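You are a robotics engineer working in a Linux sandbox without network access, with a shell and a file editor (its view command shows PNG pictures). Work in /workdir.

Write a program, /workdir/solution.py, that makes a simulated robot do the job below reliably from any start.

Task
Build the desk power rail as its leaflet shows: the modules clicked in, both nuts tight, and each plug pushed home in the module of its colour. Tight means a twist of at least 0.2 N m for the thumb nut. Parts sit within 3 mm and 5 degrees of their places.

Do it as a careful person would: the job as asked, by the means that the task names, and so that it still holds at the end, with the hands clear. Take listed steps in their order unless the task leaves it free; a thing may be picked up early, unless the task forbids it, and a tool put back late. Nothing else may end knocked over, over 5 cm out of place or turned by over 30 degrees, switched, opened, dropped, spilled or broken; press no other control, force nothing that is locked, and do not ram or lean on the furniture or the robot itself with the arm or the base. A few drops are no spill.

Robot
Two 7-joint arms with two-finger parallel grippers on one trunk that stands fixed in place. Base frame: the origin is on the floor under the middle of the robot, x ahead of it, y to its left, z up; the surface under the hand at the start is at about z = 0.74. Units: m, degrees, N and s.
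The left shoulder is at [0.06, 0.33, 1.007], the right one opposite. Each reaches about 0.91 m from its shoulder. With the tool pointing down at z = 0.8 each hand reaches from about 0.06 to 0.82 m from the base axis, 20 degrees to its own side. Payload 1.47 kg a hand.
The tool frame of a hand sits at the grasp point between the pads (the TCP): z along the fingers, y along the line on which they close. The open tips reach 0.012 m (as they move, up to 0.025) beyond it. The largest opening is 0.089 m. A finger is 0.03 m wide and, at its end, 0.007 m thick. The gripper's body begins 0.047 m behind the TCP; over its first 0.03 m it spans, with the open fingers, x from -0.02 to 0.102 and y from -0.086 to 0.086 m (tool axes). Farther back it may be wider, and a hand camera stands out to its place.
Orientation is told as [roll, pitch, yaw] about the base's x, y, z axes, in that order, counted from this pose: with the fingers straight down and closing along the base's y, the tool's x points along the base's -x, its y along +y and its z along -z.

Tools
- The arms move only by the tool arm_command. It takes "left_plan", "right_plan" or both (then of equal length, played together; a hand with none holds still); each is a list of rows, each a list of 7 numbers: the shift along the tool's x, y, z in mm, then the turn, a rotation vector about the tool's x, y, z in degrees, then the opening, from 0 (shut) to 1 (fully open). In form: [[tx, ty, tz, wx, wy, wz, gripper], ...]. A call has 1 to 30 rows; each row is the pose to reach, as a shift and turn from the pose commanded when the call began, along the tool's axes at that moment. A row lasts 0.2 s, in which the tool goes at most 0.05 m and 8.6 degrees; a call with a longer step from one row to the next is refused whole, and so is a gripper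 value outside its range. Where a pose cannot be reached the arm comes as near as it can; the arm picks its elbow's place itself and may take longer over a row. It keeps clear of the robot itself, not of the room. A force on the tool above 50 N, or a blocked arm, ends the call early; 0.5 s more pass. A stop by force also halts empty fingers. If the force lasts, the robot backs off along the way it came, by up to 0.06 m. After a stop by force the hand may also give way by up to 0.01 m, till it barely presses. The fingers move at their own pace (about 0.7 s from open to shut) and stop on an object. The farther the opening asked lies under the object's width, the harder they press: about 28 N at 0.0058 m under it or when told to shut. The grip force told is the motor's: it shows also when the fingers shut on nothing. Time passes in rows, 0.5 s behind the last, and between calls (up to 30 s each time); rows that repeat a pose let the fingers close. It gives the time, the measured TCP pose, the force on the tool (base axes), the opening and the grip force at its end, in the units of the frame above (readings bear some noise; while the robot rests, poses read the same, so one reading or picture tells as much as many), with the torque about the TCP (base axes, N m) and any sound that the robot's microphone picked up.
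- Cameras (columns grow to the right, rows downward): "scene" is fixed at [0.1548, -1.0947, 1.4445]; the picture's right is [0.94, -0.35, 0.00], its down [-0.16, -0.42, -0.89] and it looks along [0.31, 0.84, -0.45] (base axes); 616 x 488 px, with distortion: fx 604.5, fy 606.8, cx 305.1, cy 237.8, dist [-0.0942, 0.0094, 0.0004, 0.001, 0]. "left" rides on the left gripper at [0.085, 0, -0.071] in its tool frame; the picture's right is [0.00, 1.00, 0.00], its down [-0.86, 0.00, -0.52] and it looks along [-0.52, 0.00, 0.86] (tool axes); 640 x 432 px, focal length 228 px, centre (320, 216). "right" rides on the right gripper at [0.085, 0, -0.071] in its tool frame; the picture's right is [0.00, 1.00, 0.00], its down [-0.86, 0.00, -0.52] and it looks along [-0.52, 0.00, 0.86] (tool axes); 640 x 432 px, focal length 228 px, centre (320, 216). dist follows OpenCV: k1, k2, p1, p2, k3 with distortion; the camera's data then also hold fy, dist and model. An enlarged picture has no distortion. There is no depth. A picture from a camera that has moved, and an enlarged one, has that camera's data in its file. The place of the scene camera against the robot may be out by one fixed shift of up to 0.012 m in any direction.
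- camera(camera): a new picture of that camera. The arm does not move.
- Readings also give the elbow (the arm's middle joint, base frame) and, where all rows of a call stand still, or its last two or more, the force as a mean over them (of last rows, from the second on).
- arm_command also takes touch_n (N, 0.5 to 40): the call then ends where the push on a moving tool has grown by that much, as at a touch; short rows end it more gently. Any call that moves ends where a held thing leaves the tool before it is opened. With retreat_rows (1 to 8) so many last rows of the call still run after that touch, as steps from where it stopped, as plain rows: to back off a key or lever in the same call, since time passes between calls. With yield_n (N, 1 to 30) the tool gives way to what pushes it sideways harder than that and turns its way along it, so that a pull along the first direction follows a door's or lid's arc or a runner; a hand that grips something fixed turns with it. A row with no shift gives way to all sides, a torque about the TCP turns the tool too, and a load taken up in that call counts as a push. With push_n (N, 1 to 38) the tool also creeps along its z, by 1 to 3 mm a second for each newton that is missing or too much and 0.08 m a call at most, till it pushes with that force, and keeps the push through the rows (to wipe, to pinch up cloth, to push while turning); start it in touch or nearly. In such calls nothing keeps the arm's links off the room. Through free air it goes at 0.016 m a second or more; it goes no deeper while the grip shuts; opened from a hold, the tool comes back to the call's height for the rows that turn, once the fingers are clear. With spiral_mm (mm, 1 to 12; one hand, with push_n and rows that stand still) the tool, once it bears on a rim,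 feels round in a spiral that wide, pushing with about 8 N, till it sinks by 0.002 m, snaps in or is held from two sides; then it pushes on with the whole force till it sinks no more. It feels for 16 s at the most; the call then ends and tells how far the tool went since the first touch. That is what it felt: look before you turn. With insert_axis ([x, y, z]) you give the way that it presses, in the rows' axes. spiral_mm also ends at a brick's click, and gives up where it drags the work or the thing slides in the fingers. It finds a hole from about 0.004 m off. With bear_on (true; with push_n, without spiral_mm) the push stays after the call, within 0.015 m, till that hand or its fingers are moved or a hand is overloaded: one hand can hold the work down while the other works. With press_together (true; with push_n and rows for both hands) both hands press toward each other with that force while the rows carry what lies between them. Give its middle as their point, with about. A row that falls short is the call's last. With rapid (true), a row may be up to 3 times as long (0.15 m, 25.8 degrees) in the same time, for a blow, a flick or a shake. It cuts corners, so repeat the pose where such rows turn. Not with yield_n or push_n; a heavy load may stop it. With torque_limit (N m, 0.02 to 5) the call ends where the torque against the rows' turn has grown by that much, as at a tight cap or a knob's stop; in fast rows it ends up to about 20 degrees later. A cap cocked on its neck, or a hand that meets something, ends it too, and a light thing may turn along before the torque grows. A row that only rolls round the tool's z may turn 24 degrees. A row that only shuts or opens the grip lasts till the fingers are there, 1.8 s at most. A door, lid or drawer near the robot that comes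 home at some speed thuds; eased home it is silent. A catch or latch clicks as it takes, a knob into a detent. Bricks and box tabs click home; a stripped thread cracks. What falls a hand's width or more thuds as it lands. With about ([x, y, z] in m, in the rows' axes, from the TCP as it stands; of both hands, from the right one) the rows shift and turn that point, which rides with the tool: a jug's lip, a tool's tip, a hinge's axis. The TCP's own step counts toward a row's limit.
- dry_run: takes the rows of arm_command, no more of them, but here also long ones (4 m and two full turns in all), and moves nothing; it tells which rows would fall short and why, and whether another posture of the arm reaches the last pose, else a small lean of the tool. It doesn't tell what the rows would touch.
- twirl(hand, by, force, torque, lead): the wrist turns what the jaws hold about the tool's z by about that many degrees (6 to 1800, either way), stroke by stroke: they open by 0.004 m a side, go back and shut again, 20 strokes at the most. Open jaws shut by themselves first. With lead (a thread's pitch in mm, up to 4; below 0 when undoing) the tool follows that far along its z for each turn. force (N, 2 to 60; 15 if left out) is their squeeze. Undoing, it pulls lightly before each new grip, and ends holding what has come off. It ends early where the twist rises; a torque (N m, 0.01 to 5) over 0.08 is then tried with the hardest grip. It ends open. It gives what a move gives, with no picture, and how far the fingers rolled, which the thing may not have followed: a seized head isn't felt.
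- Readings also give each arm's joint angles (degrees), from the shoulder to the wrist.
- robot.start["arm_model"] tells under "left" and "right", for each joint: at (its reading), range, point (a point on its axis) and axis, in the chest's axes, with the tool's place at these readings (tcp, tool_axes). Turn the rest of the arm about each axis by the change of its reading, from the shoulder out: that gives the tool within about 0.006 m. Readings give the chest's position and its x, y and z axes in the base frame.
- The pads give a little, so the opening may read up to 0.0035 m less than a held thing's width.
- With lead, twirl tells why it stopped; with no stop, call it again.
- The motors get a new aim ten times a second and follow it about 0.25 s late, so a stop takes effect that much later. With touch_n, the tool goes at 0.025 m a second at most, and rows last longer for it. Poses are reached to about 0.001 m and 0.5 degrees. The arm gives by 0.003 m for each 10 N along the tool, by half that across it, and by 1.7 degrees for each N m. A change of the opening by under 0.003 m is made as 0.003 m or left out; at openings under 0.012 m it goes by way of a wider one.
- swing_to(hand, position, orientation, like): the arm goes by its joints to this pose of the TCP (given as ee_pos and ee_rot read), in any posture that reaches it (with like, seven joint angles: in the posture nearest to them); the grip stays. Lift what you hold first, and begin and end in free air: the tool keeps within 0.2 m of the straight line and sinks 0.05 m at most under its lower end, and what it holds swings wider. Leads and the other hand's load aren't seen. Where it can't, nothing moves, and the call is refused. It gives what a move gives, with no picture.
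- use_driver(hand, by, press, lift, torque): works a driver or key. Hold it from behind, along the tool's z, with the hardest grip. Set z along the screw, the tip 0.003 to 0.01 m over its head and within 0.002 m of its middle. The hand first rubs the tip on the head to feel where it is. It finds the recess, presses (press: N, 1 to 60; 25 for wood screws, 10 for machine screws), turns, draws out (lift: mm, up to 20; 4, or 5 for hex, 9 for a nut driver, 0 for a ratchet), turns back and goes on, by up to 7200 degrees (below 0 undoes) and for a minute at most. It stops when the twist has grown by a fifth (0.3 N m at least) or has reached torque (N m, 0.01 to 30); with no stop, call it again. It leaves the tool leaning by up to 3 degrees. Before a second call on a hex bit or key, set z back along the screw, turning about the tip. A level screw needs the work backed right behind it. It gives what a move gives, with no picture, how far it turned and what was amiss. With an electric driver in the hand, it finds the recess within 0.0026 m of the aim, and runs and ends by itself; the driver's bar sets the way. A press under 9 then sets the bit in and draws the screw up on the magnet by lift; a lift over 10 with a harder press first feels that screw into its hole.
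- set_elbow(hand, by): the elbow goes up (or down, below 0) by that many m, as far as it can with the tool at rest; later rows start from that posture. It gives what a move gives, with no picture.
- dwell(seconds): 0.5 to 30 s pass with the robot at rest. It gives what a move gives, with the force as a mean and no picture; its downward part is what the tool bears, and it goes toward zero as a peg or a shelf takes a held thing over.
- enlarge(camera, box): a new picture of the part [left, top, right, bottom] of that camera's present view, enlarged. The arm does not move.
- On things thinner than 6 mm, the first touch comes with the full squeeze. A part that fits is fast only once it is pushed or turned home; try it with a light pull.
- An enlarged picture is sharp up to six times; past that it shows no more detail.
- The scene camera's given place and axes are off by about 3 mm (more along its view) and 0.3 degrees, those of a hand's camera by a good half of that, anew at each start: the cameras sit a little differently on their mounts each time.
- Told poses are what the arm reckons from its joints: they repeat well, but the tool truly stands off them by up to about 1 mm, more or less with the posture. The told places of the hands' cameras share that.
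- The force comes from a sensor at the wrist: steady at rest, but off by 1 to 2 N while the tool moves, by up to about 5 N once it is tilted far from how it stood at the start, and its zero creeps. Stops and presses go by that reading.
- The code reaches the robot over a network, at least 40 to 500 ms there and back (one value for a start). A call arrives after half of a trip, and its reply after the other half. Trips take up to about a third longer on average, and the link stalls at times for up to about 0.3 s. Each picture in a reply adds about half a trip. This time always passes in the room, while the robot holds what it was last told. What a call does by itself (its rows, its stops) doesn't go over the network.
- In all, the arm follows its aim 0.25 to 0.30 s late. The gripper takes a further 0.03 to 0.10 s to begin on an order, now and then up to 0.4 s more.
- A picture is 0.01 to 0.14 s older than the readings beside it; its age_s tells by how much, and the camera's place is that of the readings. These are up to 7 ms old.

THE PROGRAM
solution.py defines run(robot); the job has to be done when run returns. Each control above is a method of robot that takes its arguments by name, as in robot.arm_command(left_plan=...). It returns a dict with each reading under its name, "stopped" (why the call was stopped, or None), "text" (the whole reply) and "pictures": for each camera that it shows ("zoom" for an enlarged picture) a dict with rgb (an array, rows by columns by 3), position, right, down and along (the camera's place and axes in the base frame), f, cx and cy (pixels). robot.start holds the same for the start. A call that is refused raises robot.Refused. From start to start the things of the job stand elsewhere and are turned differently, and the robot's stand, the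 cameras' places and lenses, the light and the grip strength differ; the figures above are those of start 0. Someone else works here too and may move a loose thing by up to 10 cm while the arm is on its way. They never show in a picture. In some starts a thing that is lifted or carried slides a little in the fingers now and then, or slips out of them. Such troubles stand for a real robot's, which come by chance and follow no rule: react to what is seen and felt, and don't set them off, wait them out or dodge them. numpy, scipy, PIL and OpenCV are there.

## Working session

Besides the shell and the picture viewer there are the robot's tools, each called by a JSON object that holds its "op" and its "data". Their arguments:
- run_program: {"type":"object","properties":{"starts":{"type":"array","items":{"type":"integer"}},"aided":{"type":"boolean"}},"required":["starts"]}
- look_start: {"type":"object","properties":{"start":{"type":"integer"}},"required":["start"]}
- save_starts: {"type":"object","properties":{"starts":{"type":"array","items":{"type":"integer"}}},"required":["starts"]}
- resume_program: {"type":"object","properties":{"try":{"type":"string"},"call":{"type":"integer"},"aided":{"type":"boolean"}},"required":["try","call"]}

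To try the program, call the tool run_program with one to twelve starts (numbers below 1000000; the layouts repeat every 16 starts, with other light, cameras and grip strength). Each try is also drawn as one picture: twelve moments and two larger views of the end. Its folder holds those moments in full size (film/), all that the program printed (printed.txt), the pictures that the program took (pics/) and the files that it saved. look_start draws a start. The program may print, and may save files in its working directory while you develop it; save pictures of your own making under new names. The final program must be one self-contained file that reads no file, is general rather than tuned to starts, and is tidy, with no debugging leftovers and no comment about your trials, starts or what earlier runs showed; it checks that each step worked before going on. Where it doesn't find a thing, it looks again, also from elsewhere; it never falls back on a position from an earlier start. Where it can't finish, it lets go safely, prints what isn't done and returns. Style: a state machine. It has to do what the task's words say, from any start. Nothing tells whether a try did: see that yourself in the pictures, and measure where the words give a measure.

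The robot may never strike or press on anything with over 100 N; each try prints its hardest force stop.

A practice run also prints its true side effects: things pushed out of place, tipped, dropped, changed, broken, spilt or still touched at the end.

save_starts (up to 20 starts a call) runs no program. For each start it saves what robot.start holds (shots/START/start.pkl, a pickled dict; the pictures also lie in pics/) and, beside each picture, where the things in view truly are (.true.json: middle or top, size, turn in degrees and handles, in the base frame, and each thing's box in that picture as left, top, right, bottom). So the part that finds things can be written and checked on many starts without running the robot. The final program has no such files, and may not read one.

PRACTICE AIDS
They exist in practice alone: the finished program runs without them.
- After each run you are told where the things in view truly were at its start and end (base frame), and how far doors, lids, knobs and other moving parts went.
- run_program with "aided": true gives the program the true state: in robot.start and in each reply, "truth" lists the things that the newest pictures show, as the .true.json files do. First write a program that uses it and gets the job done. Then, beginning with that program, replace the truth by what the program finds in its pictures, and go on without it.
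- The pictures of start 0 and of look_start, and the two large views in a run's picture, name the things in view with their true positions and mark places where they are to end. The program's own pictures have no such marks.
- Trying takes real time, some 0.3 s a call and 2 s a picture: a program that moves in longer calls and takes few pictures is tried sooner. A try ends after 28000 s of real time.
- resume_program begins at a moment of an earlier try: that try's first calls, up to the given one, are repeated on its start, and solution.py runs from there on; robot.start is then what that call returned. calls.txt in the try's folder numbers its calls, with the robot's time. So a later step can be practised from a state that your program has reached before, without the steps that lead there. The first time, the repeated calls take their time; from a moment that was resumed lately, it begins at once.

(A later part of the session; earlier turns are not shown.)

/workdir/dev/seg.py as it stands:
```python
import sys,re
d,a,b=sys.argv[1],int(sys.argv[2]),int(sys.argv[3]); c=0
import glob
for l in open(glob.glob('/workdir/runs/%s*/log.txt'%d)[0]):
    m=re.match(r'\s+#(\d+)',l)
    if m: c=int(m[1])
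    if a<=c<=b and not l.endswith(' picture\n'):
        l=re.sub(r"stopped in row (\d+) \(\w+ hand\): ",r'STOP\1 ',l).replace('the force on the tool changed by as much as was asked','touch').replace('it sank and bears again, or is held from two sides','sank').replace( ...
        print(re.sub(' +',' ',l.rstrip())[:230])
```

```bash
cd /workdir; cat src/c_arm.py src/f_kit.py
```

```text
# ---------------------------------------------------------- arms and cameras

FULL_GAP = 88.8 * MM
ROW_SHIFT, ROW_TURN = 40 * MM, 8.0
GIVE_PER_NEWTON, SPREAD_PER_NEWTON = 0.65 * MM, 0.25 * MM
NOMINAL_MOUNT = pose([0.085, 0, -0.071], np.array([Y, -unit([0.8563, 0, 0.5165]), unit([-0.5165, 0, 0.8563])]).T)


class Setback(Exception):
    """A step did not work out; the state machine looks again and retries."""


class Dropped(Setback):
    """The part has left the fingers."""


class OutOfReach(Setback):
    """The arm fell short of a pose."""


class Picture:
    """A pinhole picture with the pose of its camera and of the hand that took it."""

    def __init__(self, shot, camera, tool, gap, balance=(0.0, 0.0)):
        self.rgb, self.balance = shot["rgb"], np.asarray(balance)
        self.f, self.centre = shot["f"], np.array([shot["cx"], shot["cy"]])
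        self.camera, self.tool, self.gap, self.fingers = camera, tool, gap, finger_shape(gap)
        self.size = np.array(self.rgb.shape[1::-1])
        self.field = EdgeField(self)

    @property
    def eye(self):
        return self.camera[:3, 3]

    def project(self, points):
        local = (np.asarray(points) - self.eye) @ self.camera[:3, :3]
        return self.centre + self.f * local[..., :2] / np.maximum(local[..., 2:], 1e-3) - 0.5

    def rays(self, pixels):
        flat = (np.asarray(pixels) + 0.5 - self.centre) / self.f
        return np.concatenate([flat, np.ones_like(flat[..., :1])], axis=-1) @ self.camera[:3, :3].T

    def at_height(self, pixels, z):
        rays = self.rays(pixels)
        return self.eye + rays * (z - self.eye[2]) / rays[..., 2:]


class Link:
    """The robot's calls, keeping the newest readings and whether a snap has been heard."""

    def __init__(self, robot):
        self.robot, self.readings, self.snapped = robot, robot.start, False

    def __call__(self, name, **arguments):
        try:
            reply = getattr(self.robot, name)(**arguments)
        except self.robot.Refused as refusal:
            raise Setback(f"{name} was refused: {refusal}") from refusal
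        if "left_ee_pos" in reply:
            self.readings = reply
        self.snapped |= any(line.startswith("heard") and "snap" in line for line in reply["text"].splitlines())
        return reply


class Arm:
    """One arm with its gripper and camera."""

    def __init__(self, link, side):
        self.link, self.side = link, side
        self.sign = 1 if side == "left" else -1
        start = link.readings
        chest = pose(start["chest position"], np.array(start["chest axes"]).T)
        self.chain = Kinematics(start["arm_model"][side], chest)
        self.aim, self.opening = self.tool, FULL_GAP
        self.holding, self.arrivals, self.zero = False, 0, np.zeros(3)
        self.home = pose([0.36, self.sign * 0.42, 1.0], hand_down(180))
        self.mount, self.told_mounts, self.balance = NOMINAL_MOUNT, [], np.zeros(2)

    def read(self, name):
        return self.link.readings[f"{self.side}_{name}"]

    @property
    def tool(self):
        R = Rotation.from_euler("xyz", self.read("ee_rot"), degrees=True).as_matrix()
        return pose(self.read("ee_pos"), R @ FINGERS_DOWN)

    @property
    def joints(self):
        return np.radians(self.read("joint angles"))

    @property
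    def gap(self):
        return self.read("finger_gap")

    @property
    def force(self):
        return np.array(self.read("contact_force")) - self.zero

    @property
    def awry(self):
        """Whether the arm has drifted far from its elbow-up posture."""
        q, slack = self.chain.solve([self.aim])
        return slack[0] > 0 and np.degrees(np.abs(q[0] - self.joints))[[2, 4]].max() > 60

    def play(self, poses, **options):
        """Run through the poses, a row each; tells whether a touch or a search ended the call."""
        while poses:
            start, local = self.aim, [inverse(self.aim) @ T for T in poses[:30]]
            wide = [i for i, T in enumerate(local) if i and np.linalg.norm(rotvec(T[:3, :3])) > 165]
            rows = [[*map(float, T[:3, 3] / MM), *map(float, rotvec(T[:3, :3])), float(self.opening / FULL_GAP)]
                    for T in local[:min(wide, default=30)]]
            reply = self.link("arm_command", **{f"{self.side}_plan": rows}, **options)
            self.aim, poses, stop = poses[len(rows) - 1], poses[len(rows):], reply["stopped"] or ""
            short = "out of reach" in reply["text"]
            if "on the row's line" in stop:
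                way = unit((self.aim - start)[:3, 3])
                self.aim = shifted(self.aim, way * (way @ (self.tool - self.aim)[:3, 3]))
            elif stop or short:
                self.aim, self.arrivals = self.tool, 0
            if "left the tool" in stop and self.holding:
                raise Dropped("the part slipped from the fingers")
            if stop and not options and "left the tool" not in stop or "passed its limit" in stop:
                raise Setback(stop)
            if short:
                raise OutOfReach("a pose was out of reach")
            if stop:
                return True
        return False

    def path(self, goal, start=None, step=ROW_SHIFT, wind=0):
        """Rows on a straight line that start and end gently; `wind` adds whole turns."""
        start = self.aim if start is None else start
        tilts = [align(-Z, T[:3, 2]) for T in (start, goal)]
        yaw = rotvec(tilts[1].T @ goal[:3, :3] @ start[:3, :3].T @ tilts[0])[2] + 360 * wind
        leans = [rotvec(t) for t in tilts]
        shift = goal[:3, 3] - start[:3, 3]
        way, sweep = np.linalg.norm(shift) + 1e-9, abs(yaw) + np.linalg.norm(leans[1] - leans[0]) + 1e-9
        length = max(way / step, sweep / ROW_TURN, 1e-6)
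        ease = min(1.0, length * min(3 * MM / way, 1.5 / sweep))
        marks = [0.0]
        while marks[-1] < length - 1e-9:
            left = length - marks[-1]
            marks.append(marks[-1] + (left if left < 1.7 * ease and len(marks) > 1 else
                                      min(1.0, ease + 1.5 * marks[-1], max(ease, 0.55 * left), left)))
        poses = []
        for s in 1 - np.array(marks[-2::-1]) / length:
            lean = Rotation.from_rotvec(leans[0] + s * (leans[1] - leans[0]), degrees=True).as_matrix()
            poses.append(pose(start[:3, 3] + s * shift, lean @ turn(Z, s * yaw) @ tilts[0].T @ start[:3, :3]))
        return poses

    def arrive(self, poses):
        """Play a path through free air; what the readings show of a drift of the aim is averaged in."""
        for _ in range(3):
            self.play(poses)
            shift, twist = apart(self.tool, poses[-1])
            astray = shift > 2 * MM or twist > 1.2
            self.arrivals = 1 if astray else self.arrivals + 1
            self.aim = blend(self.aim, self.tool, max(1 / self.arrivals, 0.15))
            if not astray:
                break
            poses = self.path(poses[-1])
        self.zero = self.zero + self.force

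    def line(self, goal):
        self.arrive(self.path(goal))

    def withdraw(self, shift):
        """Move off by a shift, or by as much of it as is in reach."""
        with contextlib.suppress(OutOfReach):
            self.line(shifted(self.aim, shift))

    def feel(self, shift, force=4):
        """Shift the tool slowly until it touches something; tells whether it did."""
        return self.play(self.path(shifted(self.aim, shift), step=5 * MM), touch_n=force)

    def bear(self, aim, force, **search):
        """Press straight down with this force, while going over to an aim that may lie to the side."""
        rows = [blend(self.aim, aim, share) for share in (0.4, 0.7, 0.9, 1, 1)]
        self.play(rows, push_n=force, insert_axis=(self.aim[:3, :3].T @ -Z).tolist(), **search)
        depth = self.tool[2, 3] - self.force[2] * GIVE_PER_NEWTON
        self.aim, self.arrivals = pose([*self.aim[:2, 3], depth], self.aim[:3, :3]), 0

    def push(self, force, aside=0.0):
        """Press down, making up for the arm's outward give under load and easing off what presses sideways."""
        load = self.force * (self.force[2] > 1)
        inward = unit((self.chain.shoulder - self.aim[:3, 3]) * [1, 1, 0])
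        shift = inward * SPREAD_PER_NEWTON * (force - load[2]) + load * [1, 1, 0] * 0.3 * MM
        self.bear(shifted(self.aim, shift + aside), force)

    def spiral(self, width):
        """Feel round for the way in, this far (mm) from the middle; tells whether it was found."""
        self.bear(self.aim, 10, spiral_mm=width)
        return "it sank" in self.link.readings["text"]

    def unload(self):
        """Take back the arm's wind-up after a push."""
        self.bear(pose([*self.tool[:2, 3], self.aim[2, 3]], self.aim[:3, :3]), 2)

    def set_opening(self, gap):
        gap = float(np.clip(gap, 0, FULL_GAP))
        if abs(gap - self.opening) > 1 * MM:
            self.opening = gap
            self.play([self.aim])

    def follows(self, poses):
        """The least slack of the joints along these poses, from the present posture."""
        q, least = self.joints[None], []
        for T in poses[::-3][::-1]:
            q, miss = self.chain.converge(T[None], q, 4, settle=0.02)
            least.append(self.chain.slack(q)[0] if miss[0] < 2 * MM else -90.0)
        return min(least[len(least) // 4:])

    def swing(self, goal):
        q, _ = self.chain.solve([goal])
        euler = Rotation.from_matrix(goal[:3, :3] @ FINGERS_DOWN).as_euler("xyz", degrees=True)
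        reply = self.link("swing_to", hand=self.side, position=goal[:3, 3].tolist(),
                          orientation=euler.tolist(), like=np.degrees(q[0]).tolist())
        self.aim = self.tool if reply["stopped"] else goal

    def twirl(self, degrees, **options):
        """Turn a nut stroke by stroke; tells whether the twist rose to the torque asked for."""
        reply = self.link("twirl", hand=self.side, by=degrees, **options)
        self.aim, self.opening, self.arrivals = self.tool, self.gap, 0
        return "rose to the torque" in reply["text"]

    def wrap(self, shot):
        axes = np.array([shot["right"], shot["down"], shot["along"]]).T
        told = pose(shot["position"], Rotation.from_matrix(axes).as_matrix())
        self.told_mounts.append(inverse(self.tool) @ told)
        mounts = np.array(self.told_mounts)
        mean = pose(mounts[:, :3, 3].mean(axis=0), Rotation.from_matrix(mounts[:, :3, :3]).mean().as_matrix())
        tool = told @ inverse(mean)
        return Picture(shot, tool @ self.mount, tool, self.gap, self.balance)

    def picture(self, pixel=(320, 216), zoom=1.0):
        """A picture, enlarged round a pixel of the full view."""
        if zoom <= 1:
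            return self.wrap(self.link("camera", camera=self.side)["pictures"][self.side])
        half = np.array([320, 216]) / zoom
        middle = np.clip(pixel, half, np.array([640, 432]) - half)
        box = [*map(float, middle - half), *map(float, middle + half)]
        return self.wrap(self.link("enlarge", camera=self.side, box=box)["pictures"]["zoom"])

    def close_up(self, point, span):
        """A picture that shows about `span` metres from top to bottom round the point."""
        local = apply(inverse(self.tool @ self.mount), point)
        zoom = np.clip(432 * local[2] / (228 * span), 1.0, 6.0)
        return self.picture(np.array([320, 216]) + 228 * local[:2] / local[2], zoom)

    def calibrate(self):
        """Find how the camera sits on the hand, from the edges of the open finger tips."""
        pictures = [self.picture((column, 300), 4) for column in (210, 430)]
        for picture in pictures:
            picture.camera = NOMINAL_MOUNT
        starts = [pose(NOMINAL_MOUNT[:3, 2] * k * MM) for k in (-3, 0, 3)]
        score, T = max((fit(FINGER_TIPS, T, pictures, WIDE + FINE, (5, 5, 5, 0.15, 0.15, 0.15))[::-1] for T in starts), key=first)
        if score > 0.3:
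            self.mount = inverse(T) @ NOMINAL_MOUNT
        return score > 0.3


# ------------------------------------------------------ the kit and its bench
# Sizes are in mm. The rail's frame lies on the board under the rail's middle, with x
# leading away from the mains end and y toward the leaflet. A part's frame lies under
# its middle and has the rail's axes once the part is in its place.

RAIL_GUESS = pose([0.55, 0, 0.758], turn(Z, -90))
TABLE, FLOOR, WALL_TOP, STUD_X, STUD_TOP = -18.0, 5.0, 16.0, 181.0, 43.0
MODULE_HEIGHT, BLOCK_HEIGHT, PLATE, HOLDER_TOP, HOLDER_Y = 28.0, 22.0, 3.0, 20.0, 180.0
RIDGES = (-161, -115, -69, -23, 23, 46, 69, 92, 115, 138, 161)

RAIL = Shape(
    boxes=[box(400, (s * 23, s * 26)[::s], (0, 13.4)) for s in (-1, 1)]
    + [box(400, (s * 24.5, s * 26)[::s], (0, 15.8)) for s in (-1, 1)],
    drums=[box((s * STUD_X - 3, s * STUD_X + 3), 6, (FLOOR, STUD_TOP - 1)) for s in (-1, 1)],
    marks=[crosswise([x + s * 1.77 for x in RIDGES for s in (-1, 1)], 21, FLOOR),
           *(lengthwise(196, y, z) for y, z in ((23, FLOOR), (23, 13.4), (24.5, 15.8), (26, 15.8))),
           *(ring(s * STUD_X, 0, STUD_TOP, 4, 12) for s in (-1, 1))],
    bare=True)

NESTED_RAIL = Shape(
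    boxes=[*RAIL.boxes, *(box(420, (s * 26.4, s * 37)[::s], (0, 7.4)) for s in (-1, 1)),
           *(box((s * 200.7, s * 210.2)[::s], 74, (0, 7.4)) for s in (-1, 1))],
    drums=RAIL.drums,
    marks=[RAIL.marks, crosswise([-210.2, -200.7, 200.7, 210.2], 22, 7.4), lengthwise(196, 37, 7.4)],
    bare=True)

FASCIA = Shape(
    boxes=[box(400, (s * 20.4, s * 26)[::s], (8, 11)) for s in (-1, 1)]
    + [box(400, (s * 23, s * 26)[::s], (0, 8)) for s in (-1, 1)]
    + [box((s * 162, s * 200)[::s], 52, (8, 11)) for s in (-1, 1)],
    marks=[lengthwise(198, 26, 11), lengthwise(198, 26, 0), lengthwise(160, 20.4, 11),
           crosswise([-200, 200], 24, 11, 1.5 * MM), crosswise([-162, 162], 19, 11, 1.5 * MM),
           *(ring(s * STUD_X, 0, 11, 8) for s in (-1, 1))],
    bare=True)

BLOCK = Shape([box(33.5, 44.5, (2.2, BLOCK_HEIGHT)), box(30, 41, (0, 2.2))], marks=[ring(0, 0, z, 7.6) for z in (0, BLOCK_HEIGHT)])
NUT = Shape(drums=[box(25.2, 25.2, (5, 15)), box(14, 14, (0, 5))], marks=[ring(0, 0, z, 6.5) for z in (0, 15)])


def module(width, marks=(), extra=()):
    return Shape([box(width - 0.8, 44.8, (0.1, 21.6)), box(width, 39.3, (9.3, MODULE_HEIGHT)), *extra], marks=marks)


def port(x, y):
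    return module(22.2, [frame(x, y, MODULE_HEIGHT)])


def plug(x, y, height, rounding, pin):
    return Shape([box(x, y, (0, height)), pin], rounding=rounding * MM)


SOCKET = module(44.9, [ring(0, 0, MODULE_HEIGHT, 34.6, 40), *(ring(0, y, MODULE_HEIGHT, 5.4, 10) for y in (-9.5, 9.5))])
SWITCH = module(44.9, extra=[box(15.4, 25.4, (MODULE_HEIGHT, 31.6))])
CHARGER = Shape([box(24, 35.9, (0, 34.1))], [box(4, (y - 2, y + 2), (-16, 0)) for y in (-9.5, 9.5)], rounding=3.3 * MM)

# Each colour's line from glare to shade, as log ratios of red to green and green to blue against a neutral grey.
COLOURS = {"red": ((0.5, 0), (1.2, 0.1), (1.5, 0.5)), "orange": ((0.47, 0.34), (0.59, 0.7), (0.71, 1.5), (0.7, 2.4)),
           "yellow": ((0.12, 0.55), (0.18, 0.9), (0.2, 2.4)), "gold": ((-0.01, 0.25), (0.06, 0.55), (0.31, 1.15), (0.33, 2.4)),
           "green": ((-0.28, 0.27), (-1.2, 0.95)), "blue": ((-0.12, -0.34), (-0.3, -0.52), (-1.1, -0.8)),
           "purple": ((0.19, -0.32), (0.3, -0.55), (0.8, -0.9))}
WOOD_LIKE = ("orange", "yellow", "gold")


class Part:
    """One loose thing of the kit: what it is, where it belongs and where it was last seen."""

    def __init__(self, name, kind, colour, shape, x, z, label=None, stand=None):
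        self.name, self.kind, self.colour, self.shape = name, kind, colour, shape
        self.seat = pose(np.array([x, 0, z]) * MM)
        self.label, self.stand, self.looks = label, stand, (shape, colour)
        self.pose = self.last_seen = None
        self.sure_of_way = self.delivered = self.fast = self.placed = False

    @property
    def middle(self):
        return apply(self.pose, self.shape.middle)

    def forget(self):
        if self.pose is not None:
            self.last_seen, self.pose = self.middle, None


def leaflet_parts():
    """The parts in the order of the leaflet's steps."""
    top = FLOOR + MODULE_HEIGHT
    plate = FLOOR + BLOCK_HEIGHT + PLATE
    return [
        Part("switch module", "module", "black", SWITCH, -138, FLOOR),
        Part("first white socket module", "module", "white", SOCKET, -92, FLOOR),
        Part("second white socket module", "module", "white", SOCKET, -46, FLOOR),
        Part("red socket module", "module", "red", SOCKET, 0, FLOOR, label="middle"),
        Part("blank module", "module", "white", module(22.2), 34.5, FLOOR),
        Part("usb module", "module", "orange", port(5.8, 13.3), 57.5, FLOOR, label="end"),
        Part("phone module", "module", "yellow", port(7.8, 10.4), 80.5, FLOOR, label="end"),
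        Part("network module", "module", "blue", port(9.2, 12.9), 103.5, FLOOR, label="end"),
        Part("audio module", "module", "green", module(22.2, [ring(0, 0, MODULE_HEIGHT, 4, 10)]), 126.5, FLOOR, label="end"),
        Part("video module", "module", "purple", port(5.8, 15.3), 149.5, FLOOR, label="end"),
        Part("first end block", "block", "grey", BLOCK, -STUD_X, FLOOR),
        Part("second end block", "block", "grey", BLOCK, STUD_X, FLOOR),
        Part("fascia", "fascia", "grey", FASCIA, 0, plate - 11),
        Part("first thumb nut", "nut", "gold", NUT, -STUD_X, plate),
        Part("second thumb nut", "nut", "gold", NUT, STUD_X, plate),
        Part("red charger", "plug", "red", CHARGER, 0, top, stand=-300),
        Part("usb stick", "plug", "orange", plug(8.9, 17.6, 27.3, 2.5, box(4.5, 12, (-10, 0))), 57.5, top, stand=-240),
        Part("network tester", "plug", "blue", plug(13.3, 15.4, 29.1, 1.9, box(8, 11.6, (-12, 0))), 103.5, top, stand=-185),
        Part("video stick", "plug", "purple", plug(11.5, 25.5, 40.6, 2.7, box(4.5, 14, (-8.5, 0))), 149.5, top, stand=-130),
    ]


BOARD = Shape([box((-386, 390), (-76, 243), (-60, 0))], bare=True)
HOLDER = Shape([box((-325, -110), (155, 205), (0, HOLDER_TOP))])
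CHANNEL = Shape([*NESTED_RAIL.boxes, box(400, 46, (0, FLOOR))], RAIL.drums, bare=True)
CLOTH = Shape([box((-800, -412), (-140, 235), (-60, TABLE + 4))], bare=True)
FURNITURE = Shape([box((-800, 540), (-335, 258), (-80, TABLE)), box((560, 900), (-230, 300), (-80, 130))], bare=True)
LEAFLET = Shape([box(1400, (0, 420), (-40, 0))], bare=True)
LEAFLET_FOOT = pose(np.array([0, 256, TABLE]) * MM, turn(X, 60))
SEARCH_AREA = box((-560, 545), (-320, 256), 2000)


def tip_depth(gap):
    """How far the finger tips reach beyond the TCP at this opening."""
    return np.sqrt(0.055 ** 2 - (0.035465 - (FULL_GAP - gap) / 2) ** 2) - 0.030039


def finger_boxes(gap, opening=None):
    """Pad, finger and two links on each side, over all gaps from `gap` up to `opening`."""
    opening = gap if opening is None else opening
    inner, outer, tip, back = gap / MM / 2, opening / MM / 2, tip_depth(gap) / MM - 1, tip_depth(opening) / MM - 1
    sizes = [(32.6, 0, 6.5, -38, 0), (17, 6, 12, -42, -7.5), (26, 0, 30, -70, -42), (26, 30, 48, -90, -53)]
    return np.array([box(x, (s * (inner + y0), s * (outer + y1))[::s], (back + z0, tip + z1))
                     for x, y0, y1, z0, z1 in sizes for s in (-1, 1)])


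HAND_BOXES = np.array([box((-23, 29), 104, (-85, -47)), box(76, 104, (-160, -85)), box((-58, -30), 38, (-124, -82)),
                       box((73, 109), 50, (-102, -66)), box((30, 85), 30, (-130, -90)), box(100, 100, (-280, -160))])


def finger_shape(gap):
    return Shape([*finger_boxes(gap), box((-23, 29), 104, (-70, -47))], bare=True)


FINGER_TIPS = Shape([box(1, 1, (-60, -59))], bare=True, marks=[
    stroke(np.array(a) * [MM, s * MM, MM], np.array(b) * [MM, s * MM, MM], spacing * MM) for s in (-1, 1)
    for a, b, spacing in (((16.3, 50.8, -2), (16.3, 50.8, 8), 0.5), ((15.3, 47.2, 10.6), (15.3, 49.8, 10.6), 0.15),
                          ((-11, 44.4, 11), (11, 44.4, 11), 1.0), ((-15, 44.4, -8), (-15, 44.4, 7), 0.8))])
```

```bash
cd /workdir; python3 dev/seg.py 015_start60 95 135 | cut -c1-250
```

```text
 #95 t276 l arm5 {P: 33} [529.7 154.3 799.2] [-1.2,0.4,90.1] F [-0.1,1.3,31.8] gap 44.8 J [-30,32,53,120,-37,44,-44] ['heard: snap']
 #96 t278 l arm5 {P: 2} [530.2 154.3 799.5] [-0.5,0.3,90.1] F [-1.4,2.3,4.4] gap 44.8 J [-30,32,53,120,-36,45,-44]
 #97 t279 l arm1 [529.4 154.1 798. ] [0.2,0.2,90.1] F [0.0,0.2,-0.4] gap 52.7 J [-29,32,53,119,-36,46,-45]
 #98 t281 l arm6 [529.7 154. 843.3] [-0.1,0.2,90.0] F [-0.1,0.4,-0.9] gap 52.7 J [-33,27,58,118,-30,50,-48]
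VERIFY switch module call 98 t281 real 393
 #99 t286 l arm16 [470.1 77.1 889.9] [0.0,15.1,-179.8] F [0.4,0.7,-0.6] gap 52.7 J [-18,1,53,134,-17,34,47]
 #100 t287 l arm1 [470. 77.3 889.7] [0.0,15.1,-179.9] F [0.5,0.6,-0.5] gap 88.7 J [-18,1,53,134,-17,34,47]
 #102 t291 l arm9 [468.9 237.7 890. ] [0.0,15.1,-179.9] F [0.3,0.0,-0.6] gap 88.7 J [-21,-14,36,148,9,29,8]
 sight_rail 0.62 off [-0.1 0.1 -0.1] r[0. 0. 0.1]
 offset_from_seat [-0.1 -0.6 0.3] r[-0.4 -0.1 -0. ]
CHOOSE switch module call 103 t291 real 401
LOCATE first white socket module call 103 t291 real 401
 #104 t295 l arm9 [471.4 97.9 891.7] [0.0,15.1,-179.9] F [0.5,0.7,-0.4] gap 88.7 J [-22,-2,54,136,-12,33,41]
 #106 t298 l arm9 [471.5 -62.4 892.1] [0.0,15.1,-179.9] F [0.6,0.7,-0.2] gap 88.7 J [3,24,49,110,-40,50,73]
 examine first white socket module 0.44 [529.3 2.1 780. ] tilt 175
 examine second white socket module 0.68 [530.2 -34.2 776.8] tilt 180
 located [529.3 2.1 780. ] tilt 175 head -0 False
PLAN first white socket module call 107 t298 real 411
 move first white socket module left transfer w45 lean 30>60 goal [ 378.1 -123.2 761.7] r[ -29.6 110.4 -110.4]
PICK first white socket module call 107 t298 real 413
 #108 t310 l arm19 [534.9 17.5 852.3] [-6.0,-29.8,-87.2] F [0.4,-0.5,-0.1] gap 58.9 J [-22,34,52,114,6,36,110]
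 pose_under_hand 0.22 moved [-2.4 3. -0. ]
 #110 t313 l arm4 [531.5 21. 831.6] [-6.3,-29.9,-87.1] F [0.3,0.2,-0.6] gap 58.9 J [-21,36,51,115,6,34,108]
 #111 t315 l arm6 {T: 5} [528.6 20.7 806.5] [-6.3,-29.9,-87.1] F [0.3,-0.1,-0.8] gap 58.9 J [-20,38,48,116,5,30,108]
 #112 t316 l arm1 [528.7 20.8 806.7] [-6.2,-29.9,-87.1] F [0.5,-0.2,-0.9] gap 36.7 J [-20,38,49,116,5,30,108]
 #113 t318 l arm1 [528.7 20.8 806.7] [-6.2,-29.9,-87.1] F [0.5,-0.1,-0.6] gap 58.9 J [-20,38,49,116,5,30,108]
 !!SETBACK PICK first white socket module the fingers missed the first white socket module
RECOVER first white socket module call 113 t318 real 426
 #114 t320 l arm6 [533.1 21. 851.3] [-5.9,-29.9,-87.1] F [0.6,0.4,-0.9] gap 58.9 J [-23,33,52,115,6,36,109]
CHOOSE first white socket module call 114 t320 real 427
LOCATE first white socket module call 114 t320 real 427
 #115 t325 l arm19 [463.6 85.5 889.1] [0.0,15.2,-180.0] F [0.7,0.3,-0.3] gap 58.9 J [-39,-3,72,136,-10,32,42]
 #116 t327 l arm1 [463.8 85.3 889.3] [0.1,15.2,-179.9] F [0.6,0.1,-0.2] gap 88.7 J [-39,-3,72,136,-10,32,42]
 #118 t330 l arm7 [464. 85.4 960.3] [0.0,15.2,-179.9] F [0.3,0.3,-0.1] gap 88.7 J [-30,-16,61,130,8,45,27]
 #119 t332 l arm3 [453.2 85.6 960.4] [0.0,15.2,-179.9] F [0.7,0.4,-0.3] gap 88.7 J [-27,-18,59,132,11,45,26]
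 #120 t334 l swi0 [ 359.6 420. 1000.2] [-0.1,0.1,-179.8] F [0.2,0.5,-0.6] gap 88.7 J [-17,-32,0,141,0,71,-16]
 #121 t338 l arm18 [463. -75.1 889.8] [-0.2,15.0,180.0] F [0.3,0.6,-0.4] gap 88.7 J [11,23,42,109,-36,49,72]
 examine first white socket module 0.49 [531.7 5.1 771.5] tilt 180
 examine second white socket module 0.60 [529.5 -34.4 775.8] tilt 173
 located [531.7 5.1 771.5] tilt 180 head -90 False
PLAN first white socket module call 122 t338 real 444
 move first white socket module left transfer w45 lean 15>60 goal [391.8 -73.6 768.3] r[104.3 60.2 -80. ]
PICK first white socket module call 122 t338 real 446
 #123 t349 l arm17 [531.6 12.3 846.7] [0.0,-15.1,-90.1] F [0.5,0.2,-0.4] gap 58.9 J [-1,26,34,112,-2,39,120]
 pose_under_hand 0.29 moved [-0.6 -1.4 0.2]
 #125 t352 l arm4 [531. 11.4 826.4] [0.0,-15.1,-89.7] F [0.6,0.2,-0.6] gap 58.9 J [-1,29,34,112,-4,36,122]
 #126 t354 l arm6 {T: 5} [531. 10.6 802.5] [0.0,-15.1,-89.7] F [0.4,0.6,-0.6] gap 58.9 J [0,31,32,113,-5,33,122]
 #127 t355 l arm1 [530.9 10.8 802.4] [0.0,-15.1,-89.7] F [0.4,0.6,-0.7] gap 36.7 J [0,31,32,113,-5,33,122]
 #128 t357 l arm1 [530.9 10.8 802.4] [0.0,-15.1,-89.7] F [0.6,0.5,-0.7] gap 58.9 J [0,31,32,113,-5,33,122]
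 !!SETBACK PICK first white socket module the fingers missed the first white socket module
RECOVER first white socket module call 128 t357 real 458
 #129 t359 l arm6 [531.1 11.7 847.3] [0.1,-15.1,-89.7] F [0.5,0.3,-0.6] gap 58.9 J [-2,26,34,112,-2,38,121]
CHOOSE first white socket module call 129 t359 real 459
LOCATE first white socket module call 129 t359 real 459
 #130 t363 l arm17 [470.3 86.4 879.1] [0.2,15.1,180.0] F [0.2,0.4,-0.5] gap 58.9 J [-14,2,47,135,-18,32,47]
 #131 t365 l arm1 [470.9 85.7 878.9] [0.1,15.0,-180.0] F [0.3,0.2,-0.5] gap 88.7 J [-14,2,47,135,-18,32,47]
 #133 t368 l arm9 [471.1 -73.8 878.7] [0.1,15.0,-179.9] F [0.6,0.8,-0.8] gap 88.7 J [8,26,44,109,-40,49,74]
 examine first white socket module 0.43 [530.2 1.8 776.2] tilt 180
 examine second white socket module 0.56 [530.3 -34.2 776.5] tilt 180
 located [530.2 1.8 776.2] tilt 180 head -90 False
PLAN first white socket module call 134 t368 real 471
 move first white socket module left transfer w45 lean 25>57 goal [377.9 102.6 765.3] r[-50.5 87.5 44.3]
PICK first white socket module call 134 t368 real 473
 #135 t379 l arm18 [530.5 17.8 850.3] [0.0,-24.8,-90.1] F [0.4,0.2,-0.7] gap 58.9 J [-15,28,46,117,5,32,111]
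```

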